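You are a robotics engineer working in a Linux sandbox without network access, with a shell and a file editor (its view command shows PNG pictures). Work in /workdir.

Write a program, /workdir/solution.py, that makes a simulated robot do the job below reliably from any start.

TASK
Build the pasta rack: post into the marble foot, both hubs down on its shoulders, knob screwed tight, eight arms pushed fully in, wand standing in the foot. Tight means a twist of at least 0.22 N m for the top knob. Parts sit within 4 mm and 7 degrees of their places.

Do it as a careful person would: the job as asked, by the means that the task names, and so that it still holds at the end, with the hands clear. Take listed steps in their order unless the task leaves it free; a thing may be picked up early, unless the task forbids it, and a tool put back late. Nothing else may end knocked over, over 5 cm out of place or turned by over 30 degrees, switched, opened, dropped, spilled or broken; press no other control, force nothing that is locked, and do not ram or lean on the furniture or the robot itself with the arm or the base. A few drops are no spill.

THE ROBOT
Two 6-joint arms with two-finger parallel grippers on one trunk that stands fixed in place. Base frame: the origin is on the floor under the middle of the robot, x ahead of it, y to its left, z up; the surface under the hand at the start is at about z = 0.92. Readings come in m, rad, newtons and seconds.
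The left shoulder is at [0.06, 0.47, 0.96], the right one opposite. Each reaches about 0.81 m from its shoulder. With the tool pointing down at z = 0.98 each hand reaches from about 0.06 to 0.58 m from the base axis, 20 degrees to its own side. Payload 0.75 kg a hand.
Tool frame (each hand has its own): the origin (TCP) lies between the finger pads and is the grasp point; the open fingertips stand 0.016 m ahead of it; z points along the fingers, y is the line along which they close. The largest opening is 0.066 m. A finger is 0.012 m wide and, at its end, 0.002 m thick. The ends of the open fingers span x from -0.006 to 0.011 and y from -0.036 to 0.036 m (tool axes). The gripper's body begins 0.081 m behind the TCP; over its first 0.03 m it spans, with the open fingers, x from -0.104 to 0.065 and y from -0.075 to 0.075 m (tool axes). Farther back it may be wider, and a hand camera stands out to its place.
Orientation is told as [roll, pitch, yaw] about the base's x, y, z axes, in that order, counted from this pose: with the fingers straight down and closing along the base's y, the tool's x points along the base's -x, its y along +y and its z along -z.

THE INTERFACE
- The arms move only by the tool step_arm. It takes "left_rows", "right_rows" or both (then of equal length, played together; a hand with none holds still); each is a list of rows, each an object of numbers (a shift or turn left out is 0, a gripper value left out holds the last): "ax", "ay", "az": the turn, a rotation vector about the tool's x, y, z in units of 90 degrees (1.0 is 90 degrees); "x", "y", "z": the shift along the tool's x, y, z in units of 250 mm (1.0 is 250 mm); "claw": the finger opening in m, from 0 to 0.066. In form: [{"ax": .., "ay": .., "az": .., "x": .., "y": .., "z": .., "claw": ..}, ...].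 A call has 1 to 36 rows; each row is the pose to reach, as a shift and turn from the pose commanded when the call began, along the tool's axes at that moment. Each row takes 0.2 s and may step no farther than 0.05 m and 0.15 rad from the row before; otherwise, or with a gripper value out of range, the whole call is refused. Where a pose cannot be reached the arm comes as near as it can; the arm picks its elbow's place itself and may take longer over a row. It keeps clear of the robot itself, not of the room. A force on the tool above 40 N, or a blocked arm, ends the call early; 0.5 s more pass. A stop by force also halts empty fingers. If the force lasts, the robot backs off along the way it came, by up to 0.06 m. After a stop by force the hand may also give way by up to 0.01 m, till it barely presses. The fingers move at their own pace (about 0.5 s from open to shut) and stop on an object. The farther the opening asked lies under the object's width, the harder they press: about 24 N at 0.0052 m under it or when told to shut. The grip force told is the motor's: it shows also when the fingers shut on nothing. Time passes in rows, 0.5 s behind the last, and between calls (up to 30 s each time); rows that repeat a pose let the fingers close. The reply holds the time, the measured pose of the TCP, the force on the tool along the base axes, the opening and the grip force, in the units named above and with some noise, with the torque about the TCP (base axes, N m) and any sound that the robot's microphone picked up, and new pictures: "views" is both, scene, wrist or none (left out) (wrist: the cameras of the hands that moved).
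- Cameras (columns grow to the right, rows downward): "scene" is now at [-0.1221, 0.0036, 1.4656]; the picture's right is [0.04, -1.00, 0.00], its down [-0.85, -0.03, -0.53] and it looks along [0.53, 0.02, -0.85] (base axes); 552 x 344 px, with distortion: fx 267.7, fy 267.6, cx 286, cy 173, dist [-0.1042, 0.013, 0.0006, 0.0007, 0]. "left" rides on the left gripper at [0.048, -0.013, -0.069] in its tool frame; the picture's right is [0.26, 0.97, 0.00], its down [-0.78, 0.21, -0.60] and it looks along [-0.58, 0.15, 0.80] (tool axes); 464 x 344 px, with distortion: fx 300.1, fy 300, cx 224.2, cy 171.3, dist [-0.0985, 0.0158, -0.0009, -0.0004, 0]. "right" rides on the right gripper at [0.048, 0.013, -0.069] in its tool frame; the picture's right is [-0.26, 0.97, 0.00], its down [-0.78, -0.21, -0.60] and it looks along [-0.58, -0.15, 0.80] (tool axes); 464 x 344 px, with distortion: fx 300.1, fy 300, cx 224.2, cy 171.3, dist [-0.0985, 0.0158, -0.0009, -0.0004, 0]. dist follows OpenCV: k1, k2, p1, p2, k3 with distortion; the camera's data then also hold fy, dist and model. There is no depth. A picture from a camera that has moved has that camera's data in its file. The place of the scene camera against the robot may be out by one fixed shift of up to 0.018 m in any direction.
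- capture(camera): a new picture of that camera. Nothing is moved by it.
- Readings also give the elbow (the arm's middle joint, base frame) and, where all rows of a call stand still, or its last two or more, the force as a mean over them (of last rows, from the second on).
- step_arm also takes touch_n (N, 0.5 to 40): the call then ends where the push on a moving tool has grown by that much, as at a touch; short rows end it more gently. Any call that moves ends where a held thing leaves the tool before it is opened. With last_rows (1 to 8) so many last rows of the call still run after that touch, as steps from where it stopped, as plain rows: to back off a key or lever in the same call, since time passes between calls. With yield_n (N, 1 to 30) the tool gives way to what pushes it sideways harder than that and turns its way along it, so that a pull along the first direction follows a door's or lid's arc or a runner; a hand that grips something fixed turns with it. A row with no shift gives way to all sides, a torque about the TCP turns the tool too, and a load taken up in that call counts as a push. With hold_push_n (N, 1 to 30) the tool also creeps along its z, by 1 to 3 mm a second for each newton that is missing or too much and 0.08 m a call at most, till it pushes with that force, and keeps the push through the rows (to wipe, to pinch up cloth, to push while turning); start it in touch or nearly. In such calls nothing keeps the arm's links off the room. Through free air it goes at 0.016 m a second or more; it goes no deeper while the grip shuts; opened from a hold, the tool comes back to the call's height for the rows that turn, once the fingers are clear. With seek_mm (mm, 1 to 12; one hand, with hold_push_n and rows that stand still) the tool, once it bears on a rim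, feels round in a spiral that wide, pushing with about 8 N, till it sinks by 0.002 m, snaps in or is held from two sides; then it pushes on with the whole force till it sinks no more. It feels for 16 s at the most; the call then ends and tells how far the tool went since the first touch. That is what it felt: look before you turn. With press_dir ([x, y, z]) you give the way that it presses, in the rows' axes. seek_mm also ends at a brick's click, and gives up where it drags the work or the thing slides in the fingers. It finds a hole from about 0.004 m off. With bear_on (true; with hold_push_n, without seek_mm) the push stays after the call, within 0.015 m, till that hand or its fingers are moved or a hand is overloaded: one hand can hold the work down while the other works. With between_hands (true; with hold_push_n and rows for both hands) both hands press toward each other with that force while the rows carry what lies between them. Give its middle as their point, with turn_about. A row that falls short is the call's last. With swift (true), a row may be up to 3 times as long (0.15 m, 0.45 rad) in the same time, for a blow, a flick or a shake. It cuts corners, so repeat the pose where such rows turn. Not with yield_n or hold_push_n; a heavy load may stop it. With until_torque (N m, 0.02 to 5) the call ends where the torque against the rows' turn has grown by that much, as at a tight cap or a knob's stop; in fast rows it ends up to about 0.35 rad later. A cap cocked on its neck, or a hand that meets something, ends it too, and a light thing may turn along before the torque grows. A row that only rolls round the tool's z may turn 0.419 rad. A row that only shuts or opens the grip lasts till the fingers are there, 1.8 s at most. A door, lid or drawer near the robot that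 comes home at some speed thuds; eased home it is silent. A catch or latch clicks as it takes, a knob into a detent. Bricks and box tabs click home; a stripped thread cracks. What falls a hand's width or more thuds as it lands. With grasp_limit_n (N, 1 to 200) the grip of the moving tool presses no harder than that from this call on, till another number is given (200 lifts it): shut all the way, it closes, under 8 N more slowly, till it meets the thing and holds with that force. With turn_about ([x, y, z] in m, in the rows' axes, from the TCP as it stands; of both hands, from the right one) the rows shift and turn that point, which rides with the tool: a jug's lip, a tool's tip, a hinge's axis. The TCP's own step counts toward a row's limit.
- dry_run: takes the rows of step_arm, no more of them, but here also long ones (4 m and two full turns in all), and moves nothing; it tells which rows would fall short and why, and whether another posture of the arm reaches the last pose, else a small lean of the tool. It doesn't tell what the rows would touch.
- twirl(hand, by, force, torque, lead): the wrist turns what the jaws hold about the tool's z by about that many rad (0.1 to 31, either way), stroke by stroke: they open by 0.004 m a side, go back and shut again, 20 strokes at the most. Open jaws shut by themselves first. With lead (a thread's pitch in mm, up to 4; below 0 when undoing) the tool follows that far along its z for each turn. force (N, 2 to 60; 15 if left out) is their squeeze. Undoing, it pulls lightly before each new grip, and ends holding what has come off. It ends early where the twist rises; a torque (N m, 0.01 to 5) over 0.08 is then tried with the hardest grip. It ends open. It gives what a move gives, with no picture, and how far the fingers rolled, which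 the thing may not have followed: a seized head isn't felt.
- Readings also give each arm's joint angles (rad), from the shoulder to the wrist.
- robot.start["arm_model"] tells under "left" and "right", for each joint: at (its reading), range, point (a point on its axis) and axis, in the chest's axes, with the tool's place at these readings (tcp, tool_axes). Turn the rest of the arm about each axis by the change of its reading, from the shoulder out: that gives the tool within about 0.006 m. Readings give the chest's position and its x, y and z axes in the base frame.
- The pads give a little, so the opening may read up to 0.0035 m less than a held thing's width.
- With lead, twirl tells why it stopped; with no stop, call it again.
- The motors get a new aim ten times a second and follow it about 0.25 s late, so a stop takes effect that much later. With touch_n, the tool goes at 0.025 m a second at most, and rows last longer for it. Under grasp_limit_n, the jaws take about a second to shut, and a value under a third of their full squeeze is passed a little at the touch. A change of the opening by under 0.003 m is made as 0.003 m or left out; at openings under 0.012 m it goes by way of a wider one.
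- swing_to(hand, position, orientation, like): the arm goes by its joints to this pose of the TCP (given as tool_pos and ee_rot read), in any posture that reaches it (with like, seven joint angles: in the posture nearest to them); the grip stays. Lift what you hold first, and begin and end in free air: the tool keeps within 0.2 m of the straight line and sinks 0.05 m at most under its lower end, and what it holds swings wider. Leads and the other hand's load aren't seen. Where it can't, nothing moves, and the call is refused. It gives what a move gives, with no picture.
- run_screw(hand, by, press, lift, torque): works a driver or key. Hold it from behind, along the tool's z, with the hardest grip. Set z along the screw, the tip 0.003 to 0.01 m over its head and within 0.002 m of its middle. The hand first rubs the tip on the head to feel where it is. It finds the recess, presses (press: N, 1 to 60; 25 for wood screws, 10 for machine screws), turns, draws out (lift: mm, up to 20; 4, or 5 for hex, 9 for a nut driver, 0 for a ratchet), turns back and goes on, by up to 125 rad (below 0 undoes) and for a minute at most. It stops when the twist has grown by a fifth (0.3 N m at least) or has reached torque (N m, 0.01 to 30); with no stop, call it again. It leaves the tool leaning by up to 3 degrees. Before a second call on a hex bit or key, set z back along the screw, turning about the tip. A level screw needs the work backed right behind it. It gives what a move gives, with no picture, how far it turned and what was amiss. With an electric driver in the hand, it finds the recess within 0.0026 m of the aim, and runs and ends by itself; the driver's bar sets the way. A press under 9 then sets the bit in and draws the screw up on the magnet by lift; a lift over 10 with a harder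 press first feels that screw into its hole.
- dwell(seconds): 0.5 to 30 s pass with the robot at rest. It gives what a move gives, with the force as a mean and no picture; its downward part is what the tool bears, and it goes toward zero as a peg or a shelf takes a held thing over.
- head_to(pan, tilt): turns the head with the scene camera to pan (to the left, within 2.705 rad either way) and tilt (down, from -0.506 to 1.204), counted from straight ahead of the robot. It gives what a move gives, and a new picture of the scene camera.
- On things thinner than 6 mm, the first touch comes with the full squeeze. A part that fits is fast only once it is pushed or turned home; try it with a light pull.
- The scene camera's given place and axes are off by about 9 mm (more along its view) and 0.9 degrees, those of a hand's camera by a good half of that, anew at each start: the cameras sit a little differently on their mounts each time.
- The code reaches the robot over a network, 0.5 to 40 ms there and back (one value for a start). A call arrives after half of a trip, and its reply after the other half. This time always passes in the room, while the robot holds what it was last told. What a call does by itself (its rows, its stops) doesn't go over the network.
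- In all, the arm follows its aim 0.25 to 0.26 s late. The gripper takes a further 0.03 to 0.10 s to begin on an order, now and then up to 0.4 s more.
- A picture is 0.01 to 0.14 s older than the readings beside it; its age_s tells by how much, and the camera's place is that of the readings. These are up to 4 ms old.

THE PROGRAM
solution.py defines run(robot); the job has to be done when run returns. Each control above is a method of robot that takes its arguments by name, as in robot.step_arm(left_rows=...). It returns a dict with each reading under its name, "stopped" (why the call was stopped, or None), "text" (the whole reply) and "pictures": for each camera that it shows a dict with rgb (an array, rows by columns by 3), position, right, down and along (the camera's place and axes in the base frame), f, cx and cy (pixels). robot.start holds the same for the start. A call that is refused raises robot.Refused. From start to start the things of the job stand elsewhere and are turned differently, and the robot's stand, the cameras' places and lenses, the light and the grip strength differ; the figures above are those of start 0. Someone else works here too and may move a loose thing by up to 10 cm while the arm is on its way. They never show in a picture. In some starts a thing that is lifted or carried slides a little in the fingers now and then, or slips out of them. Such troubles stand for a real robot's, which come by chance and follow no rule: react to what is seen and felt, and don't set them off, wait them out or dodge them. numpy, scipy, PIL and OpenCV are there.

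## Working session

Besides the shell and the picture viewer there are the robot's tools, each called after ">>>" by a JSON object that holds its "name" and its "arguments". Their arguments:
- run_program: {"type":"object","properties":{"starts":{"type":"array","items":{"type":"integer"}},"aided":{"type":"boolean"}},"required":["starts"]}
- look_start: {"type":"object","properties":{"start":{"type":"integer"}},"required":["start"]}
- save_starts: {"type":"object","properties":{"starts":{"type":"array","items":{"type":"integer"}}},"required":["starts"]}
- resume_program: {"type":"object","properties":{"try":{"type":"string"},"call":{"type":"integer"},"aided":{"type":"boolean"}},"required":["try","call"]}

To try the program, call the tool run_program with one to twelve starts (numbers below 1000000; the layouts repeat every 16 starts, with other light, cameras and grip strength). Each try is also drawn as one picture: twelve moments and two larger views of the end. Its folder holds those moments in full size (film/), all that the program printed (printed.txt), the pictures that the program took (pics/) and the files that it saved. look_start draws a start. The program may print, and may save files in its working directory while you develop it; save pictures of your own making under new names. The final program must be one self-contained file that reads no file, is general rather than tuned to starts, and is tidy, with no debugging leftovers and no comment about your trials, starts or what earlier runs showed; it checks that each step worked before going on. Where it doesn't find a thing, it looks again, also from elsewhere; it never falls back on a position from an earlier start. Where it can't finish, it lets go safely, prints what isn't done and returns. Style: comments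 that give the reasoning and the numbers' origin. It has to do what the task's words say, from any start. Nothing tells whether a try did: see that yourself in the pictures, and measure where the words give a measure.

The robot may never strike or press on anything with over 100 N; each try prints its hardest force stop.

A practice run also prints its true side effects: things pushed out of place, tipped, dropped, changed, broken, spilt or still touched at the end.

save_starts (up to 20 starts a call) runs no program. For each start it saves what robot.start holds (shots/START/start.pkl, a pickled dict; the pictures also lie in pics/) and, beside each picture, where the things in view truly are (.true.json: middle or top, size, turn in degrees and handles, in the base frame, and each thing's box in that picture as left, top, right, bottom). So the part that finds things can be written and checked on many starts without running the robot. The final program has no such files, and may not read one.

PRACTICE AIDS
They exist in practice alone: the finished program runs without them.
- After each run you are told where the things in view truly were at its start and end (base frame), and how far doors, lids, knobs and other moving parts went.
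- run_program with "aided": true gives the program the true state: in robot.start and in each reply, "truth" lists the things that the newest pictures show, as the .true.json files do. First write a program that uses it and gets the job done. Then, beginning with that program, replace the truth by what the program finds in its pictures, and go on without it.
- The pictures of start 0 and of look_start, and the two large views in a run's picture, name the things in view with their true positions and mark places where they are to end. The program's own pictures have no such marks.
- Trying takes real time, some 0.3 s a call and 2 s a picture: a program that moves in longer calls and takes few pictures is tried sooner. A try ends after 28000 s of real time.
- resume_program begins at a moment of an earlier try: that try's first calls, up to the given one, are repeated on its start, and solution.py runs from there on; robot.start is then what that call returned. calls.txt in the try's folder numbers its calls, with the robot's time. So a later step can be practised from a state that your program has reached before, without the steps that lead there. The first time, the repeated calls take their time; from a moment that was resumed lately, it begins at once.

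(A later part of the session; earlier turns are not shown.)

```bash
cd /workdir && sed -n 190,440p runs/020_start0/trace.txt | cut -c1-230
```

```text
 268   457s   37c     line_up 32.0m -> None err [ 0.3  0.1 31.1 -0.   0.   0. ] F[ -1. -11.  -6.]
 275   463s   37c     creep 21.0m 2.5m -> True err [ 0.2  0.3 21.2 -0.1  0.  -0.1] F[ 2. 12.  2.]
 276   463s   37c       look left [post dark hub] -> [post dark hub] 
 276   463s   37c            fingers:0.90/66/0 post:0.76/54/0 dark hub:0.85/63/1
 276   463s   37c     height_in_picture  -> 21.1m err [ 0.2  0.3 21.2 -0.1  0.  -0.1] F[ 2. 12.  2.]
 276   463s   37c   enter -> None err [ 0.2  0.3 21.2 -0.1  0.  -0.1] F[ 2. 12.  2.]
 276   463s   37c   push_home 
 280   468s   37c     creep 0 10.0m -> True err [-0.5  0.3  0.   0.   0.4  0.2] F[ 2. 13.  3.]
 282   470s   38c       look left [post dark hub] -> [post dark hub] 
 282   470s   38c            fingers:0.90/66/0 post:0.89/46/0 dark hub:0.77/62/1
 282   470s   38c     height_in_picture  -> 0.1m err [-0.5 -0.2  0.1 -0.  -0.2  0. ] F[2. 2. 6.]
 283   470s   38c   push_home -> None err [-0.1 -0.3  0.3 -0.1  0.1 -0.1] F[ -2. -11.  -4.]
 287   476s   38c       look left [dark hub post] [0 3] -> [dark hub post] 
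 287   476s   38c            fingers:0.94/66/0 dark hub:0.80/69/2 post:0.86/46/1
 287   476s   38c     watch left dark hub post [ 0.39 -0.    1.23] 0.7m -> [post dark hub] 0.62
 287   476s   38c   check dark hub left -> None [ 0.2 -0.3  0.1 -0.2  0.4 -0.1]
 287   476s   38c fit knob @post:150
 287   476s   39c     take knob <left w32 g8 s2.5>
 291   483s   39c       look left [knob] [0 3 9] -> [knob] 
 291   483s   39c            fingers:0.96/66/0 knob:0.77/52/2
 296   490s   39c       grasp left knob <left w32 g8 s2.5> -> None w31.3 f24
 302   507s   43c     take knob <left w32 g10 s2.9>
 306   510s   43c       look left [knob] [0 3 9] -> [knob] 
 306   510s   43c            fingers:0.97/66/0 knob:0.78/44/1
 313   519s   43c       grasp left knob <left w32 g10 s2.9> -> None w30.4 f24
 314   521s   43c   fetch knob @post:150 -> <left w30 g0 s2.7> 
 314   521s   43c   stage 
 321   545s   45c       look right [knob post] [0 3] -> [knob post] 
 321   545s   45c            fingers:0.94/66/0 knob:0.81/33/1 post:0.78/19/0
 321   545s   45c     watch right knob post [ 0.39 -0.    1.28] 1.5m -> [post knob] 1.11
 321   545s   45c   stage -> None err [ 0.   1.7 31.2  0.3  0.2 -0. ] F[-4.  4. -4.]
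 321   545s   45c   enter 7.0m
 325   550s   45c     creep 12.0m 10.0m -> True err [-0.1 -0.8 10.7 -0.1  0.1 -0.2] F[  8. -12.   9.]
 329   554s   45c     line_up 11.0m -> None err [-0.  -0.  12.  -0.2 -0.  -0.2] F[  6. -12.   9.]
 331   559s   46c       look right [knob post] [0 3] -> [knob post] 
 331   559s   46c            fingers:0.84/66/0 knob:0.84/45/1 post:0.91/33/1
 333   561s   46c       look right [knob post] [0 3] -> [knob post] 
 333   561s   46c            fingers:0.88/66/0 knob:0.77/42/2 post:0.86/33/0
 335   565s   47c       look right [knob post] [0 3] -> [knob post] 
 335   565s   47c            fingers:0.96/66/0 knob:0.86/43/4 post:0.91/41/2
 335   565s   47c     watch right knob post [ 0.39 -0.    1.26] 0.3m -> [post knob] 0.71
 340   570s   47c     line_up 10.0m -> None err [-0.1 -0.2 10.7 -0.2 -0.  -0.1] F[ 3. -4. -1.]
 347   576s   47c     creep 0 2.5m -> True err [0.3 0.5 0.5 0.  0.  0. ] F[  8. -11.   7.]
 348   576s   48c       look right [post knob] -> [post knob] 
 348   576s   48c            fingers:0.95/66/0 post:0.92/41/1 knob:0.78/41/0
 348   576s   48c     height_in_picture  -> 0.4m err [0.3 0.5 0.5 0.  0.  0. ] F[  8. -11.   7.]
 348   576s   48c   enter -> None err [0.3 0.5 0.5 0.  0.  0. ] F[  8. -11.   7.]
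 348   576s   48c   push_home 
 349   577s   48c     creep 0 5.0m -> True err [ 0.1 -0.   0.7 -0.1 -0.2  0.1] F[1. 0. 5.]
 351   578s   48c       look right [post knob] -> [post knob] 
 351   578s   48c            fingers:0.95/66/0 post:0.86/47/2 knob:0.77/41/1
 351   578s   48c     height_in_picture  -> 0.4m err [ 0.1  1.2  0.3 -0.7 -0.3 -0.1] F[ 2. -4.  0.]
 352   579s   48c   push_home -> None err [-0.2  1.2  0.5  0.   0.1  0.1] F[-5. 10. -8.]
 356   585s   49c       look right [knob post] [0 3] -> [knob post] 
 356   585s   49c            fingers:0.88/66/0 knob:0.86/59/1 post:0.91/36/1
 358   589s   49c       look right [knob post] [0 3] -> [knob post] 
 358   589s   49c            fingers:0.86/66/0 knob:0.80/61/3 post:0.87/23/1
 360   591s   50c       look right [knob post] [0 3] -> [knob post] 
 360   591s   50c            fingers:0.84/66/0 knob:0.79/60/1 post:0.88/39/1
 360   591s   50c     watch right knob post [ 0.39 -0.    1.27] 0.7m -> [post knob] 1.14
 360   591s   50c   check knob right -> None [ 0.3  0.2  0.2 -0.1 -0.5  0. ]
 360   591s   50c   tighten 
 363   602s   50c     look left [knob] [0 3 9] -> [knob] 
 363   602s   50c          fingers:0.88/66/1 knob:0.79/43/1
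 400   645s   50c     stroke [..] -> [50.0m None] [0.   0.03 0.04 0.05 0.03 0.   0.01] n23 left
 409   661s   50c     stroke [..] -> [50.0m None] [0.   0.02 0.03 0.04 0.05 0.02 0.05] n23 left
 418   677s   50c     stroke [..] -> [70.0m None] [0.   0.03 0.04 0.03 0.07 0.04 0.01] n23 left
 427   694s   50c     stroke [..] -> [70.0m None] [0.   0.04 0.02 0.04 0.07 0.05 0.04] n23 left
 436   710s   51c     stroke [..] -> [80.0m None] [ 0.    0.01  0.03  0.04  0.08 -0.13 -0.02] n23 left
 445   726s   51c     stroke [..] -> [80.0m None] [0.   0.08 0.02 0.04 0.06 0.04 0.05] n23 left
 454   742s   51c     stroke [..] -> [60.0m None] [0.   0.03 0.02 0.04 0.06 0.02 0.02] n23 left
 463   759s   51c     stroke [..] -> [80.0m None] [ 0.   -0.01  0.03  0.07  0.08  0.03  0.03] n23 left
 472   775s   51c     stroke [..] -> [70.0m None] [ 0.    0.03  0.07  0.04  0.06  0.   -0.07] n23 left
 481   792s   51c     stroke [..] -> [70.0m None] [ 0.    0.05  0.02  0.    0.07  0.06 -0.01] n23 left
 490   809s   51c     stroke [..] -> [50.0m None] [0.   0.01 0.05 0.   0.03 0.01 0.02] n23 left
 499   825s   51c     stroke [..] -> [80.0m None] [ 0.    0.04  0.02  0.    0.08  0.03 -0.01] n23 left
 508   842s   51c     stroke [..] -> [70.0m None] [0.   0.04 0.01 0.03 0.07 0.02 0.  ] n23 left
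 517   858s   51c     stroke [..] -> [90.0m None] [ 0.    0.06  0.   -0.02  0.09  0.01  0.01] n23 left
 526   874s   51c     stroke [..] -> [70.0m None] [ 0.    0.03  0.01  0.07  0.07  0.03 -0.03] n23 left
 535   891s   51c     stroke [..] -> [60.0m None] [ 0.    0.01  0.04  0.06  0.06 -0.03  0.  ] n23 left
 544   908s   51c     stroke [..] -> [60.0m None] [0.   0.04 0.04 0.   0.06 0.05 0.06] n23 left
 553   924s   51c     stroke [..] -> [50.0m None] [0.   0.03 0.01 0.02 0.05 0.05 0.02] n23 left
 562   941s   51c     stroke [..] -> [80.0m None] [ 0.    0.03 -0.01  0.05  0.08  0.02  0.03] n23 left
 571   957s   52c     stroke [..] -> [30.0m None] [0.   0.01 0.02 0.02 0.03 0.02 0.02] n23 left
 580   974s   52c     stroke [..] -> [80.0m None] [0.   0.03 0.03 0.08 0.07 0.05 0.  ] n23 left
 589   990s   52c     stroke [..] -> [40.0m None] [ 0.   -0.01  0.03  0.01  0.04 -0.01  0.  ] n23 left
 598  1007s   52c     stroke [..] -> [60.0m None] [0.   0.04 0.02 0.01 0.06 0.05 0.01] n23 left
 607  1023s   52c     stroke [..] -> [60.0m None] [ 0.    0.02 -0.01  0.04  0.05  0.06  0.01] n23 left
 614  1034s   52c     stroke [..] -> [0.29 0.70] [0.   0.25 0.29 0.03 0.17] n23 left
 620  1042s   52c     stroke [..] -> [0.32 0.42] [0.   0.32 0.15 0.23] n23 left
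 625  1048s   53c         look left [knob post] [0 3] -> [knob post] 
 625  1048s   53c              fingers:0.94/66/1 knob:0.73/42/0 post:0.80/10/0
 627  1051s   53c         look left [knob post] [0 3] -> [knob] 
 627  1051s   53c              fingers:0.92/66/1 knob:0.75/44/1
 629  1055s   54c         look left [knob post] [0 3] -> [knob post] 
 629  1055s   54c              fingers:0.92/66/1 knob:0.67/43/2 post:0.94/25/0
 629  1055s   54c       watch left knob post [ 0.39 -0.    1.26] 0.7m -> [post knob] 1.21
 629  1055s   54c     check knob left -6.0m -> None [ 0.2 -0.1 -6.  -0.2  0.2  0. ]
 629  1055s   54c fit rod 1 @dark hub:62
 629  1055s   55c     take rod 1 <right w10 g49 s2.4>
 633  1062s   55c       look right [rod 1] [0 3 9] -> [rod 1] 
 633  1062s   55c            fingers:0.93/66/0 rod 1:0.98/43/2
 637  1068s   55c       grasp right rod 1 <right w10 g49 s2.4> -> None w7.6 f24
 638  1069s   56c     hand_over rod 1 [ 0.95 -0.33  1.8   0.32  0.66  2.61] <left w10 g16 s2.6>
 640  1076s   56c       look right [rod 1] [0 3 9] -> [] 
 640  1076s   56c            fingers:0.73/66/1
 642  1083s   57c       look left [rod 1] [0 3 9] -> [rod 1] 
 642  1083s   57c            fingers:0.89/66/1 rod 1:0.92/13/1
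 646  1089s   57c       grasp left rod 1 <left w10 g16 s2.6> -> None w9.5 f24
 648  1092s   57c   fetch rod 1 @dark hub:62 -> <left w10 g0 s2.5> 
 648  1092s   57c   stage 
 654  1108s   58c       look right [rod 1 dark hub] [0 3] -> [rod 1 dark hub] 
 654  1108s   58c            fingers:0.94/66/0 rod 1:0.83/39/1 dark hub:0.84/65/6
 654  1108s   58c     watch right rod 1 dark hub [0.41 0.04 1.23] 1.5m -> [rod 1 dark hub] 1.42
 654  1108s   58c   stage -> None err [ 9.5 -2.  41.5 -0.1 -0.2  0.9] F[-2.  2.  1.]
 654  1108s   58c   enter 19.3m
 658  1113s   58c     creep 24.3m 10.0m -> True err [-0.5  0.1 23.7  0.  -0.1 -0.2] F[-5.  7. -6.]
 660  1115s   58c     line_up 23.3m -> None err [ 0.2 -0.1 22.7 -0.1 -0.1 -0. ] F[-6.  8. -6.]
 662  1121s   59c       look right [rod 1 dark hub] [0 3] -> [rod 1 dark hub] 
 662  1121s   59c            fingers:0.92/66/0 rod 1:0.84/20/1 dark hub:0.71/42/4
 664  1127s   60c       look right [rod 1 dark hub] [0 3] -> [rod 1 dark hub] 
 664  1127s   60c            fingers:0.94/66/1 rod 1:0.82/28/1 dark hub:0.73/56/2
 666  1133s   61c       look right [rod 1 dark hub] [0 3] -> [rod 1 dark hub] 
 666  1133s   61c            fingers:0.92/66/0 rod 1:0.86/26/2 dark hub:0.80/64/3
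 666  1133s   61c     watch right rod 1 dark hub [0.4  0.03 1.23] 0.3m -> [rod 1 dark hub] 0.78
 672  1139s   61c     line_up 22.3m -> None err [-0.3  0.2 22.9 -0.   0.   0.1] F[ 1. -2. -5.]
 678  1145s   61c     creep 11.3m 2.5m -> True err [ 0.3  0.1 11.3  0.1  0.1 -0. ] F[-4.  7. -5.]
 679  1145s   61c       look right [dark hub rod 1] -> [dark hub rod 1] 
 679  1145s   61c            fingers:0.95/66/0 dark hub:0.81/58/3 rod 1:0.93/26/1
 679  1145s   61c     height_in_picture  -> 10.0m err [ 0.3  0.1 11.3  0.1  0.1 -0. ] F[-4.  7. -5.]
 679  1145s   61c   enter -> None err [ 0.3  0.1 11.3  0.1  0.1 -0. ] F[-4.  7. -5.]
 679  1145s   61c   push_home 
 682  1148s   61c     creep 0 5.0m -> True err [-0.2  0.2  0.   0.  -0.1 -0.1] F[-5.  8. -6.]
 684  1149s   61c       look right [dark hub rod 1] -> [dark hub rod 1] 
 684  1149s   61c            fingers:0.96/66/0 dark hub:0.76/56/5 rod 1:0.82/25/1
 684  1149s   61c     height_in_picture  -> 2.3m err [-0.9 -0.2 -3.3 -0.2  0.1 -0.1] F[-4.  8. -6.]
 686  1151s   62c       look right [dark hub rod 1] -> [dark hub rod 1] 
 686  1151s   62c            fingers:0.94/66/0 dark hub:0.77/51/6 rod 1:0.85/25/1
 686  1151s   62c     height_in_picture  -> 2.2m err [-1.3 -1.2 -6.4 -0.3  0.  -0.1] F[-5.  8. -6.]
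 688  1152s   62c       look right [dark hub rod 1] -> [dark hub rod 1] 
 688  1152s   62c            fingers:0.97/66/0 dark hub:0.69/48/8 rod 1:0.86/25/1
 688  1152s   62c     height_in_picture  -> 2.2m err [-1.6 -1.1 -8.4 -0.4 -0.2 -0.1] F[-4.  9. -5.]
 689  1153s   62c   push_home -> None err [-0.2 -0.1 -0.3 -0.   0.1  0.2] F[ 5. -9.  6.]
 693  1160s   63c       look right [rod 1 dark hub] [0 3] -> [rod 1 dark hub] 
 693  1160s   63c            fingers:0.91/66/0 rod 1:0.86/29/6 dark hub:0.83/38/3
 695  1167s   63c       look right [rod 1 dark hub] [0 3] -> [rod 1 dark hub] 
 695  1167s   63c            fingers:0.91/66/0 rod 1:0.85/21/1 dark hub:0.90/34/2
 697  1170s   64c       look right [rod 1 dark hub] [0 3] -> [rod 1 dark hub] 
 697  1170s   64c            fingers:0.96/66/0 rod 1:0.98/26/1 dark hub:0.85/45/3
 697  1170s   64c     watch right rod 1 dark hub [0.42 0.07 1.23] 0.7m -> [rod 1 dark hub] 1.29
 697  1170s   64c   check rod 1 right -> None [ 2.2 -0.2  0.6 -0.   2.1  0. ]
 697  1170s   64c fit rod 2 @pale hub:16
 697  1170s   64c     take rod 2 <right w10 g49 s2.5>
 701  1177s   65c       look right [rod 2] [0 3 9] -> [rod 2] 
 701  1177s   65c            fingers:0.94/66/0 rod 2:0.98/43/7
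 708  1186s   65c       grasp right rod 2 <right w10 g49 s2.5> -> None w9.7 f24
 709  1188s   65c     hand_over rod 2 [ 1.31  0.58  1.51 -2.55  1.18  0.52] <left w10 g18 s2.5>
 712  1200s   66c       look right [rod 2] [0 3 9] -> [] 
 712  1200s   66c            fingers:0.69/66/1
 714  1206s   66c       look left [rod 2] [0 3 9] -> [rod 2] 
 714  1206s   66c            fingers:0.94/66/0 rod 2:0.89/16/1
 720  1213s   66c       grasp left rod 2 <left w10 g18 s2.5> -> None w8.8 f24
 722  1217s   66c   fetch rod 2 @pale hub:16 -> <left w9 g0 s2.4> 
 722  1217s   66c   stage 
 729  1244s   68c       look right [rod 2 pale hub] [0 3] -> [rod 2 pale hub] 
 729  1244s   68c            fingers:0.97/66/0 rod 2:0.73/39/1 pale hub:0.90/48/6
 729  1244s   68c     watch right rod 2 pale hub [0.43 0.01 1.16] 1.5m -> [rod 2 pale hub] 1.37
 729  1244s   68c   stage -> None err [-0.6 -0.7 38.   0.9  0.4  0. ] F[-4.  2.  2.]
 729  1244s   68c   enter 19.3m
 733  1248s   68c     creep 24.3m 10.0m -> True err [-0.  -0.7 23.7  0.1  0.  -0.1] F[ 9. -6. -2.]
 734  1249s   68c     line_up 23.3m -> None err [ 0.2 -0.2 23.3  0.   0.  -0. ] F[10. -7. -3.]
 736  1257s   68c       look right [rod 2 pale hub] [0 3] -> [rod 2 pale hub] 
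 736  1257s   68c            fingers:0.96/66/1 rod 2:0.92/30/1 pale hub:0.84/73/1
 738  1260s   69c       look right [rod 2 pale hub] [0 3] -> [rod 2 pale hub] 
 738  1260s   69c            fingers:0.94/66/1 rod 2:0.80/33/0 pale hub:0.75/52/1
 740  1263s   70c       look right [rod 2 pale hub] [0 3] -> [rod 2 pale hub] 
 740  1263s   70c            fingers:0.96/66/1 rod 2:0.91/17/0 pale hub:0.77/54/0
 740  1263s   70c     watch right rod 2 pale hub [0.42 0.01 1.16] 0.3m -> [rod 2 pale hub] 0.68
 748  1270s   70c     line_up 22.3m -> None err [ 1.2 -0.4 23.   0.  -0.1  0.2] F[-7.  5.  1.]
 753  1275s   70c     creep 11.3m 2.5m -> True err [ 0.2  0.3 10.8  0.   0.1  0.1] F[10. -6. -2.]
 754  1275s   70c       look right [pale hub rod 2] -> [pale hub rod 2] 
 754  1275s   70c            fingers:0.95/66/0 pale hub:0.74/55/0 rod 2:0.89/11/0
 754  1275s   70c     height_in_picture  -> 10.9m err [ 0.2  0.3 10.8  0.   0.1  0.1] F[10. -6. -2.]
 754  1275s   70c   enter -> None err [ 0.2  0.3 10.8  0.   0.1  0.1] F[10. -6. -2.]
 754  1275s   70c   push_home 
 757  1278s   70c     creep 0 5.0m -> True err [-0.3  0.   0.2 -0.1 -0.1 -0.1] F[ 9. -6. -2.]
 759  1280s   70c       look right [pale hub rod 2] -> [pale hub rod 2] 
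 759  1280s   70c            fingers:0.96/66/0 pale hub:0.76/48/1 rod 2:0.96/13/1
 759  1280s   70c     height_in_picture  -> 0.7m err [-0.4  0.1 -2.5 -0.1  0.  -0.1] F[10. -6. -2.]
 760  1280s   70c   push_home -> None err [-0.1  0.5 -0.5 -0.1  0.2  0. ] F[-8.  6.  1.]
 764  1290s   71c       look right [rod 2 pale hub] [0 3] -> [rod 2 pale hub] 
 764  1290s   71c            fingers:0.92/66/0 rod 2:0.86/31/6 pale hub:0.82/69/3
 766  1293s   72c       look right [rod 2 pale hub] [0 3] -> [rod 2 pale hub] 
 766  1293s   72c            fingers:0.96/66/1 rod 2:0.91/29/3 pale hub:0.82/55/4
 768  1295s   72c       look right [rod 2 pale hub] [0 3] -> [rod 2 pale hub] 
 768  1295s   72c            fingers:0.90/66/0 rod 2:0.88/24/1 pale hub:0.76/59/2
 768  1295s   72c     watch right rod 2 pale hub [0.46 0.02 1.16] 0.7m -> [rod 2 pale hub] 1.20
 768  1295s   72c   check rod 2 right -> None [ 2.6  0.4  0.3 -0.3  2.7  0. ]
 768  1295s   72c fit rod 3 @pale hub:106
 768  1295s   73c     take rod 3 <right w10 g38 s2.4>
 773  1307s   73c       look right [rod 3] [0 3 9] -> [rod 3] 
 773  1307s   73c            fingers:0.93/66/0 rod 3:0.97/27/2
 777  1312s   73c       grasp right rod 3 <right w10 g38 s2.4> -> None w7.3 f24
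 778  1314s   73c   fetch rod 3 @pale hub:106 -> <right w7 g0 s2.4> 
 778  1314s   73c   stage 
 785  1340s   75c       look left [rod 3 pale hub] [0 3] -> [rod 3 pale hub] 
 785  1340s   75c            fingers:0.96/66/0 rod 3:0.96/37/1 pale hub:0.81/65/2
 785  1340s   75c     watch left rod 3 pale hub [0.37 0.05 1.16] 1.5m -> [rod 3 pale hub] 1.10
 785  1340s   75c   stage -> None err [-2.1 -2.1 40.3 -4.4  0.7  0. ] F[ -2. -11.   0.]
 785  1340s   75c   enter 19.3m
 791  1347s   75c     creep 24.3m 10.0m -> True err [ 2.1  0.1 24.9  0.1 -0.2  0.5] F[ 0. -0. -5.]
 793  1348s   75c     line_up 23.3m -> None err [ 0.   0.1 22.9  0.1 -0.1 -0.1] F[ 0. -2. -4.]
 795  1354s   76c       look left [rod 3 pale hub] [0 3] -> [rod 3 pale hub] 
 795  1354s   76c            fingers:0.93/66/0 rod 3:0.91/25/1 pale hub:0.71/38/2
 797  1362s   78c       look left [rod 3 pale hub] [0 3] -> [rod 3 pale hub] 
 797  1362s   78c            fingers:0.83/66/0 rod 3:0.85/39/0 pale hub:0.68/57/2
 799  1367s   79c       look left [rod 3 pale hub] [0 3] -> [rod 3 pale hub] 
 799  1367s   79c            fingers:0.91/66/0 rod 3:0.92/19/1 pale hub:0.81/59/1
 799  1367s   79c     watch left rod 3 pale hub [0.38 0.03 1.16] 0.3m -> [rod 3 pale hub] 0.63
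 807  1374s   79c     line_up 22.3m -> None err [-1.7  0.6 21.8  0.2 -0.3 -0.1] F[ 0. -2. -5.]
 813  1380s   79c     creep 11.3m 2.5m -> True err [ 0.1 -0.2 10.7  0.1 -0.2  0.1] F[ 2.  8. -1.]
 814  1380s   79c       look left [pale hub rod 3] -> [pale hub rod 3] 
 814  1380s   79c            fingers:0.90/66/0 pale hub:0.81/63/0 rod 3:0.98/10/0
 814  1380s   79c     height_in_picture  -> 11.2m err [ 0.1 -0.2 10.7  0.1 -0.2  0.1] F[ 2.  8. -1.]
 814  1380s   79c   enter -> None err [ 0.1 -0.2 10.7  0.1 -0.2  0.1] F[ 2.  8. -1.]
 814  1380s   79c   push_home 
 817  1383s   79c     creep 0 5.0m -> True err [-0.4 -0.1 -0.2 -0.   0.1 -0.2] F[ 2. 15. -1.]
 819  1384s   79c       look left [pale hub rod 3] -> [pale hub rod 3] 
 819  1384s   79c            fingers:0.91/66/0 pale hub:0.82/54/3 rod 3:0.88/12/0
 819  1384s   79c     height_in_picture  -> 1.3m err [-0.6  0.1 -4.1 -0.2  0.1 -0.2] F[ 4. 16.  0.]
 820  1386s   79c   push_home -> None err [-0.8  0.4  0.1  0.   0.  -0.3] F[ -2. -12.  -1.]
 824  1393s   80c       look left [rod 3 pale hub] [0 3] -> [rod 3 pale hub] 
 824  1393s   80c            fingers:0.96/66/0 rod 3:0.85/31/1 pale hub:0.71/45/3
 826  1396s   81c       look left [rod 3 pale hub] [0 3] -> [rod 3 pale hub] 
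 826  1396s   81c            fingers:0.97/66/0 rod 3:0.87/31/10 pale hub:0.59/37/2 pale hub*3:0.74/38/1
 828  1399s   82c       look left [rod 3 pale hub] [0 3] -> [rod 3 pale hub] 
 828  1399s   82c            fingers:0.90/66/0 rod 3:0.92/31/11 pale hub:0.68/59/2
 828  1399s   82c     watch left rod 3 pale hub [0.36 0.08 1.16] 0.7m -> [rod 3 pale hub] 1.19
 828  1399s   82c   check rod 3 left -> None [3.  0.  0.7 0.1 3.2 0. ]
 828  1399s   82c fit rod 4 @dark hub:-28
 828  1399s   82c     take rod 4 <right w10 g19 s2.3>
 833  1413s   83c       look right [rod 4] [0 3 9] -> [rod 4] 
 833  1413s   83c            fingers:0.92/66/0 rod 4:0.98/27/3
 838  1420s   83c       grasp right rod 4 <right w10 g19 s2.3> -> None w8.0 f24
 839  1421s   83c   fetch rod 4 @dark hub:-28 -> <right w8 g0 s2.4> 
 839  1421s   83c   stage 
 843  1430s   84c       look left [rod 4 dark hub] [0 3] -> [rod 4 dark hub] 
 843  1430s   84c            fingers:0.82/66/0 rod 4:0.94/35/0 dark hub:0.64/36/2
 845  1434s   84c       look left [rod 4 dark hub] [0 3] -> [rod 4 dark hub] 
 845  1434s   84c            fingers:0.92/66/0 rod 4:0.91/29/2 dark hub:0.79/60/3
 845  1434s   84c     watch left rod 4 dark hub [ 0.43 -0.03  1.23] 1.5m -> [rod 4 dark hub] 0.99
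```

```bash
cd /workdir && sed -n 441,690p runs/020_start0/trace.txt | grep -v "fingers:" | cut -c1-170
```

```text
 845  1434s   84c   stage -> None err [ 4.6  1.4 41.9 -0.3 -0.1 -0.4] F[-0. -1.  2.]
 845  1434s   84c   enter 19.3m
 850  1440s   84c     creep 24.3m 10.0m -> True err [ 0.5 -0.2 24.8  0.1 -0.  -0.2] F[10.  9.  6.]
 854  1444s   84c     line_up 23.3m -> None err [ 0.2  0.2 23.6  0.1  0.   0.1] F[-8. -7. -6.]
 856  1450s   85c       look left [rod 4 dark hub] [0 3] -> [rod 4 dark hub] 
 858  1454s   86c       look left [rod 4 dark hub] [0 3] -> [rod 4 dark hub] 
 860  1461s   87c       look left [rod 4 dark hub] [0 3] -> [rod 4 dark hub] 
 860  1461s   87c     watch left rod 4 dark hub [ 0.42 -0.02  1.23] 0.3m -> [rod 4 dark hub] 0.72
 868  1469s   87c     line_up 22.3m -> None err [-0.6 -0.6 22.  -0.1  0.2  0.2] F[9. 6. 3.]
 873  1474s   87c     creep 11.3m 2.5m -> True err [ 0.5  0.  12.   0.3  0.3 -0.1] F[2. 1. 5.]
 874  1474s   87c       look left [dark hub rod 4] -> [dark hub rod 4] 
 874  1474s   87c     height_in_picture  -> 12.1m err [ 0.5  0.  12.   0.3  0.3 -0.1] F[2. 1. 5.]
 874  1474s   87c   enter -> None err [ 0.5  0.  12.   0.3  0.3 -0.1] F[2. 1. 5.]
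 874  1474s   87c   push_home 
 877  1477s   87c     creep 0 5.0m -> True err [ 0.5  0.2 -0.   0.3  0.5 -0.4] F[8. 6. 2.]
 879  1478s   88c       look left [dark hub rod 4] -> [dark hub rod 4] 
 879  1478s   88c     height_in_picture  -> 0.4m err [-0.6  0.3 -4.2 -0.2  0.2 -0.1] F[12.  9.  7.]
 880  1480s   88c   push_home -> None err [ 0.5  1.4  1.5  0.1 -0.1  0.1] F[-5. -4. -3.]
 884  1487s   88c       look left [rod 4 dark hub] [0 3] -> [rod 4 dark hub] 
 886  1490s   89c       look left [rod 4 dark hub] [0 3] -> [rod 4 dark hub] 
 889  1500s   90c       look left [rod 4 dark hub] [0 3] -> [rod 4 dark hub] 
 889  1500s   90c     watch left rod 4 dark hub [ 0.46 -0.04  1.23] 0.7m -> [rod 4 dark hub] 1.21
 889  1500s   90c   check rod 4 left -> None [ 2.8 -1.1  2.2  1.3  2.8  0. ]
 889  1500s   90c fit rod 5 @dark hub:152
 889  1500s   90c     take rod 5 <right w10 g19 s2.5>
 893  1506s   91c       look right [rod 5] [0 3 9] -> [rod 5] 
 896  1511s   91c       grasp right rod 5 <right w10 g19 s2.5> -> None w7.3 f24
 897  1512s   91c   fetch rod 5 @dark hub:152 -> <right w7 g0 s2.5> 
 897  1512s   91c   stage 
 901  1524s   92c       look left [rod 5 dark hub] [0 3] -> [rod 5 dark hub] 
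 901  1524s   93c     watch left rod 5 dark hub [0.34 0.02 1.23] 1.5m -> [dark hub rod 5] 1.11
 901  1524s   93c   stage -> None err [-2.3  0.3 39.4  0.   0.1  0.1] F[-4. -6. -3.]
 901  1524s   93c   enter 19.3m
 904  1527s   93c     creep 24.3m 10.0m -> True err [-0.8  0.1 23.8  0.1 -0.2 -0.2] F[-3. -7. -4.]
 912  1535s   93c     line_up 23.3m -> None err [ 1.   0.1 23.9  0.   0.  -0.2] F[ 4. 12.  6.]
 914  1540s   94c       look left [rod 5 dark hub] [0 3] -> [rod 5 dark hub] 
 917  1551s   95c       look left [rod 5 dark hub] [0 3] -> [rod 5 dark hub] 
 919  1557s   96c       look left [rod 5 dark hub] [0 3] -> [rod 5 dark hub] 
 919  1557s   96c     watch left rod 5 dark hub [0.35 0.01 1.23] 0.3m -> [dark hub rod 5] 0.84
 925  1563s   96c     line_up 22.3m -> None err [-0.  -0.1 20.9 -0.   0.4 -0.1] F[-3. -8. -4.]
 929  1567s   96c     creep 11.3m 2.5m -> True err [-0.8  0.2 11.6 -0.1  0.2  0. ] F[ 2. 10.  4.]
 930  1567s   97c       look left [dark hub rod 5] -> [dark hub rod 5] 
 930  1567s   97c     height_in_picture  -> 15.2m err [-0.8  0.2 11.6 -0.1  0.2  0. ] F[ 2. 10.  4.]
 930  1567s   97c   enter -> None err [-0.8  0.2 11.6 -0.1  0.2  0. ] F[ 2. 10.  4.]
 930  1567s   97c   push_home 
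 933  1570s   97c     creep 0 5.0m -> True err [-0.2  0.4 -0.8  0.4 -0.1  0.1] F[ 5. 10.  5.]
 935  1571s   97c       look left [dark hub rod 5] -> [dark hub rod 5] 
 935  1571s   97c     height_in_picture  -> 0.8m err [-0.2  0.5 -3.3  0.3  0.1  0.2] F[ 4. 11.  6.]
 936  1572s   97c   push_home -> None err [-0.5  0.3 -1.2  0.   0.3  0.1] F[5. 8. 2.]
 941  1586s   98c       look left [rod 5 dark hub] [0 3] -> [rod 5 dark hub] 
 943  1588s   98c       look left [rod 5 dark hub] [0 3] -> [rod 5 dark hub] 
 945  1591s   99c       look left [rod 5 dark hub] [0 3] -> [rod 5 dark hub] 
 945  1591s   99c     watch left rod 5 dark hub [0.31 0.04 1.23] 0.7m -> [dark hub rod 5] 1.20
 945  1591s   99c   check rod 5 left -> None [ 2.4  0.6  1.6 -0.2  2.5 -0. ]
 945  1591s   99c fit rod 6 @pale hub:-74
 945  1591s   99c     take rod 6 <right w10 g19 s2.5>
 949  1599s  100c       look right [rod 6] [0 3 9] -> [rod 6] 
 952  1604s  100c       grasp right rod 6 <right w10 g19 s2.5> -> None w7.3 f24
 953  1606s  100c   fetch rod 6 @pale hub:-74 -> <right w7 g0 s2.5> 
 953  1606s  100c   stage 
 958  1624s  101c       look left [rod 6 pale hub] [0 3] -> [rod 6 pale hub] 
 958  1624s  101c     watch left rod 6 pale hub [ 0.4  -0.05  1.16] 1.5m -> [rod 6 pale hub] 1.39
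 958  1624s  101c   stage -> None err [ 0.2 -0.9 40.   0.2  0.  -0. ] F[-1. -4.  0.]
 958  1624s  101c   enter 19.3m
 960  1627s  101c     creep 24.3m 10.0m -> True err [-0.2  0.4 24.3 -0.   0.   0. ] F[ -3. -10.  -2.]
 960  1627s  101c     line_up 23.3m -> None err [-0.2  0.4 24.3 -0.   0.   0. ] F[ -3. -10.  -2.]
 962  1633s  102c       look left [rod 6 pale hub] [0 3] -> [rod 6 pale hub] 
 964  1636s  102c       look left [rod 6 pale hub] [0 3] -> [rod 6 pale hub] 
 966  1641s  103c       look left [rod 6 pale hub] [0 3] -> [rod 6 pale hub] 
 966  1641s  103c     watch left rod 6 pale hub [ 0.4  -0.04  1.16] 0.3m -> [rod 6 pale hub] 0.75
 969  1644s  103c     line_up 22.3m -> None err [-0.3 -0.2 22.6  0.3 -0.3  0. ] F[ 3. 10. -1.]
 980  1654s  103c     creep 11.3m 2.5m -> True err [-0.6 -0.8  9.9 -0.3 -0.1  0.1] F[ 2.  2. -4.]
 981  1654s  103c       look left [pale hub rod 6] -> [pale hub rod 6] 
 981  1654s  103c     height_in_picture  -> 10.3m err [-0.6 -0.8  9.9 -0.3 -0.1  0.1] F[ 2.  2. -4.]
 981  1654s  103c   enter -> None err [-0.6 -0.8  9.9 -0.3 -0.1  0.1] F[ 2.  2. -4.]
 981  1654s  103c   push_home 
 983  1657s  103c     creep 0 5.0m -> True err [-0.7  0.5  0.8  0.1  0.2  0.1] F[ -2. -10.  -1.]
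 985  1658s  104c       look left [pale hub rod 6] -> [pale hub rod 6] 
 985  1658s  104c     height_in_picture  -> 1.6m err [-1.   0.7 -3.1  0.1  0.1  0.1] F[ -2. -10.  -1.]
 987  1659s  104c       look left [pale hub rod 6] -> [pale hub rod 6] 
 987  1659s  104c     height_in_picture  -> 0.1m err [-1.   1.1 -5.8  0.3  0.1  0. ] F[ -2. -12.  -1.]
 988  1660s  104c   push_home -> None err [-0.   0.5 -0.1  0.1 -0.1  0.1] F[ 2. 11.  1.]
 993  1674s  105c       look left [rod 6 pale hub] [0 3] -> [rod 6 pale hub] 
 993  1674s  105c     watch left rod 6 pale hub [ 0.41 -0.08  1.16] 0.7m -> [rod 6 pale hub] 2.21
 993  1674s  105c   check rod 6 left -> None [ 0.1 -0.9 -0.3  1.   0.1  0. ]
 993  1674s  105c fit rod 7 @pale hub:-164
 993  1674s  105c     take rod 7 <right w10 g19 s2.4>
 997  1683s  106c       look right [rod 7] [0 3 9] -> [rod 7] 
1000  1687s  106c       grasp right rod 7 <right w10 g19 s2.4> -> None w7.6 f24
1001  1689s  106c   fetch rod 7 @pale hub:-164 -> <right w7 g0 s2.3> 
1001  1689s  106c   stage 
1006  1703s  107c       look left [rod 7 pale hub] [0 3] -> [rod 7 pale hub] 
1006  1703s  107c     watch left rod 7 pale hub [ 0.34 -0.02  1.16] 1.5m -> [pale hub rod 7] 1.50
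1006  1703s  107c   stage -> None err [ 1.4 -4.8 40.4 -4.5  3.   0.6] F[ 1. -0.  2.]
1006  1703s  107c   enter 19.3m
1010  1708s  107c     creep 24.3m 10.0m -> True err [ 0.3 -0.6 25.  -0.  -0.1 -0. ] F[-7. -5.  0.]
1011  1709s  107c     line_up 23.3m -> None err [-0.1 -0.3 23.2 -0.  -0.1 -0. ] F[-7. -6.  1.]
1014  1720s  108c       look left [rod 7 pale hub] [0 3] -> [rod 7 pale hub] 
1016  1722s  109c       look left [rod 7 pale hub] [0 3] -> [rod 7 pale hub] 
1018  1727s  110c       look left [rod 7 pale hub] [0 3] -> [rod 7 pale hub] 
1018  1727s  110c     watch left rod 7 pale hub [ 0.35 -0.01  1.16] 0.3m -> [pale hub rod 7] 0.67
1026  1734s  110c     line_up 22.3m -> None err [ 0.9 -0.1 22.3 -0.1 -0.  -0.1] F[ 4.  5. -2.]
1032  1740s  110c     creep 11.3m 2.5m -> True err [-0.1  0.2 11.6 -0.1  0.1  0.1] F[-8. -6.  0.]
1033  1740s  110c       look left [pale hub rod 7] -> [pale hub rod 7] 
1033  1740s  110c     height_in_picture  -> 11.5m err [-0.1  0.2 11.6 -0.1  0.1  0.1] F[-8. -6.  0.]
1033  1740s  110c   enter -> None err [-0.1  0.2 11.6 -0.1  0.1  0.1] F[-8. -6.  0.]
1033  1740s  110c   push_home 
1037  1744s  110c     creep 0 5.0m -> True err [-0.3 -0.3  0.6  0.   0.1  0. ] F[-7. -6. -0.]
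1039  1746s  111c       look left [pale hub rod 7] -> [pale hub rod 7] 
1039  1746s  111c     height_in_picture  -> 0.2m err [-0.6 -0.6 -3.4 -0.   0.2  0. ] F[-6. -5.  0.]
1040  1747s  111c   push_home -> None err [-0.4  0.2  0.3 -0.   0.  -0.1] F[ 8.  8. -2.]
1044  1753s  111c       look left [rod 7 pale hub] [0 3] -> [rod 7 pale hub] 
1046  1756s  112c       look left [rod 7 pale hub] [0 3] -> [rod 7 pale hub] 
1048  1759s  113c       look left [rod 7 pale hub] [0 3] -> [rod 7 pale hub] 
1048  1759s  113c     watch left rod 7 pale hub [ 0.31 -0.02  1.16] 0.7m -> [pale hub rod 7] 1.30
1048  1759s  113c   check rod 7 left -> None [ 2.9 -0.6 -0.1  0.6  3.2  0. ]
1048  1759s  113c fit rod 8 @dark hub:-119
1048  1759s  113c     take rod 8 <right w10 g8 s2.5>
1052  1769s  114c       look right [rod 8] [0 3 9] -> [rod 8] 
1055  1774s  114c       grasp right rod 8 <right w10 g8 s2.5> -> None w7.3 f24
1056  1775s  114c   fetch rod 8 @dark hub:-119 -> <right w7 g0 s1.2> 
1056  1775s  114c   stage 
1061  1791s  115c       look left [rod 8 dark hub] [0 3] -> [rod 8 dark hub] 
1063  1798s  116c       look left [rod 8 dark hub] [0 3] -> [rod 8 dark hub] 
1063  1798s  116c     watch left rod 8 dark hub [ 0.36 -0.05  1.23] 1.5m -> [rod 8 dark hub] 1.14
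1063  1798s  116c   stage -> None err [ 0.6 -1.7 40.3  1.1 -0.6 -0.5] F[-2. -4. -3.]
1063  1798s  116c   enter 19.3m
1067  1803s  116c     creep 24.3m 10.0m -> True err [-0.3 -0.7 24.5  0.1  0.1  0.1] F[ -2. -12.  -8.]
1068  1804s  116c     line_up 23.3m -> None err [ 0.1  0.2 23.2  0.2  0.2  0.1] F[ -2. -12.  -7.]
1070  1811s  117c       look left [rod 8 dark hub] [0 3] -> [rod 8 dark hub] 
1072  1817s  118c       look left [rod 8 dark hub] [0 3] -> [rod 8 dark hub] 
1074  1820s  119c       look left [rod 8 dark hub] [0 3] -> [rod 8 dark hub] 
1074  1820s  119c     watch left rod 8 dark hub [ 0.37 -0.03  1.23] 0.3m -> [rod 8 dark hub] 0.83
1075  1821s  119c     line_up 22.3m -> None err [-0.4 -0.1 22.8  0.2  0.1 -0. ] F[ -1. -13.  -8.]
1080  1826s  119c     creep 11.3m 2.5m -> True err [-0.  -0.2 11.5  0.   0.   0. ] F[ -3. -13.  -8.]
1081  1826s  120c       look left [dark hub rod 8] -> [dark hub rod 8] 
1081  1826s  120c     height_in_picture  -> 11.7m err [-0.  -0.2 11.5  0.   0.   0. ] F[ -3. -13.  -8.]
1081  1826s  120c   enter -> None err [-0.  -0.2 11.5  0.   0.   0. ] F[ -3. -13.  -8.]
1081  1826s  120c   push_home 
1084  1829s  120c     creep 0 5.0m -> True err [ 0.3  0.2 -0.1 -0.  -0.1 -0.1] F[ -3. -14.  -9.]
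1086  1830s  120c       look left [dark hub rod 8] -> [dark hub rod 8] 
1086  1830s  120c     height_in_picture  -> 1.4m err [-0.4  0.7 -2.6  0.   0.1 -0.1] F[ -3. -15.  -8.]
1087  1831s  120c   push_home -> None err [ 0.3  0.9 -1.2  0.3 -0.   0.2] F[ 4. 15.  7.]
1091  1837s  120c       look left [rod 8 dark hub] [0 3] -> [rod 8 dark hub] 
1093  1843s  121c       look left [rod 8 dark hub] [0 3] -> [rod 8 dark hub] 
1095  1847s  122c       look left [rod 8 dark hub] [0 3] -> [rod 8 dark hub] 
1095  1847s  122c     watch left rod 8 dark hub [ 0.35 -0.08  1.23] 0.7m -> [rod 8 dark hub] 1.42
1095  1847s  122c   check rod 8 left -> None [ 3.6 -2.2  0.6  2.3  3.5  0. ]
1095  1847s  122c fit wand @foot:-149
1095  1847s  122c     take wand <right w10 g6 s2.5>
1100  1857s  123c       look right [wand] [0 3 9] -> [wand] 
1103  1862s  123c       grasp right wand <right w10 g6 s2.5> -> None w6.3 f24
1104  1864s  123c     hand_over wand [ 1.41  0.62  1.32 -2.48  0.85 -0.  ] <left w10 g48 s1.7>
1108  1885s  126c       look right [wand] [0 3 9] -> [] 
1110  1891s  126c       look left [wand] [0 3 9] -> [wand] 
1116  1899s  126c       grasp left wand <left w10 g48 s1.7> -> None w8.2 f24
1118  1902s  126c   fetch wand @foot:-149 -> <left w8 g0 s1.5> 
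1118  1902s  126c   stage 
1127  1945s  131c       look right [wand foot] [0 3] -> [wand foot] 
1129  1950s  132c       look right [wand foot] [0 3] -> [wand foot] 
1129  1950s  132c     watch right wand foot [ 0.45 -0.04  0.97] 1.5m -> [wand foot] 1.16
1129  1950s  132c   stage -> None err [ 1.7 -4.9 43.9 -1.8 -0.2  0.3] F[ 5. -3. -2.]
1129  1950s  132c   enter 25.0m
1133  1955s  132c     creep 30.0m 10.0m -> True err [-0.4 -0.  32.6 -0.3  0.  -0.1] F[-10.   7.   0.]
1140  1962s  132c     line_up 29.0m -> None err [-0.3  0.2 29.5  0.   0.  -0.1] F[ 6. -4. -3.]
1142  1969s  133c       look right [wand foot] [0 3] -> [wand foot] 
1144  1972s  133c       look right [wand foot] [0 3] -> [wand foot] 
1146  1976s  134c       look right [wand foot] [0 3] -> [wand foot] 
1146  1976s  134c     watch right wand foot [ 0.45 -0.04  0.96] 0.3m -> [wand foot] 0.72
1150  1980s  134c     line_up 28.0m -> None err [-0.2 -0.2 28.9 -0.2  0.1 -0.2] F[ 8. -5. -4.]
1155  1985s  134c     creep 17.0m 2.5m -> True err [ 0.3  0.7 16.  -0.  -0.2  0.1] F[ 2. -2.  3.]
1156  1985s  134c       look right [foot wand] -> [foot] 
1156  1985s  134c     height_in_picture  -> 16.0m err [ 0.3  0.7 16.  -0.  -0.2  0.1] F[ 2. -2.  3.]
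1156  1985s  134c   enter -> None err [ 0.3  0.7 16.  -0.  -0.2  0.1] F[ 2. -2.  3.]
1156  1985s  134c   push_home 
1160  1990s  134c     creep 0 5.0m -> True err [-0.1 -0.4 -0.4 -0.   0.  -0.1] F[ 0. -2.  2.]
1162  1991s  134c       look right [foot wand] -> [foot] 
1162  1991s  134c     height_in_picture  -> -3.8m err [ 0.2  0.2 -3.8  0.1 -0.  -0.1] F[ 1. -2.  3.]
1163  1992s  134c   push_home -> None err [-0.1  0.2 -2.8  0.2  0.3  0.1] F[ 2. -0. -5.]
1167  2000s  135c       look right [wand foot] [0 3] -> [wand foot] 
1169  2006s  135c       look right [wand foot] [0 3] -> [wand foot] 
1171  2008s  136c       look right [wand foot] [0 3] -> [wand foot] 
1171  2008s  136c     watch right wand foot [ 0.45 -0.04  1.01] 0.7m -> [wand foot] 1.17
1171  2008s  136c   check wand right -> None [ 2.5  1.2 -0.6 -0.8  2.  -0. ]
1171  2008s  136c inspect 
1175  2028s  136c finish 
```

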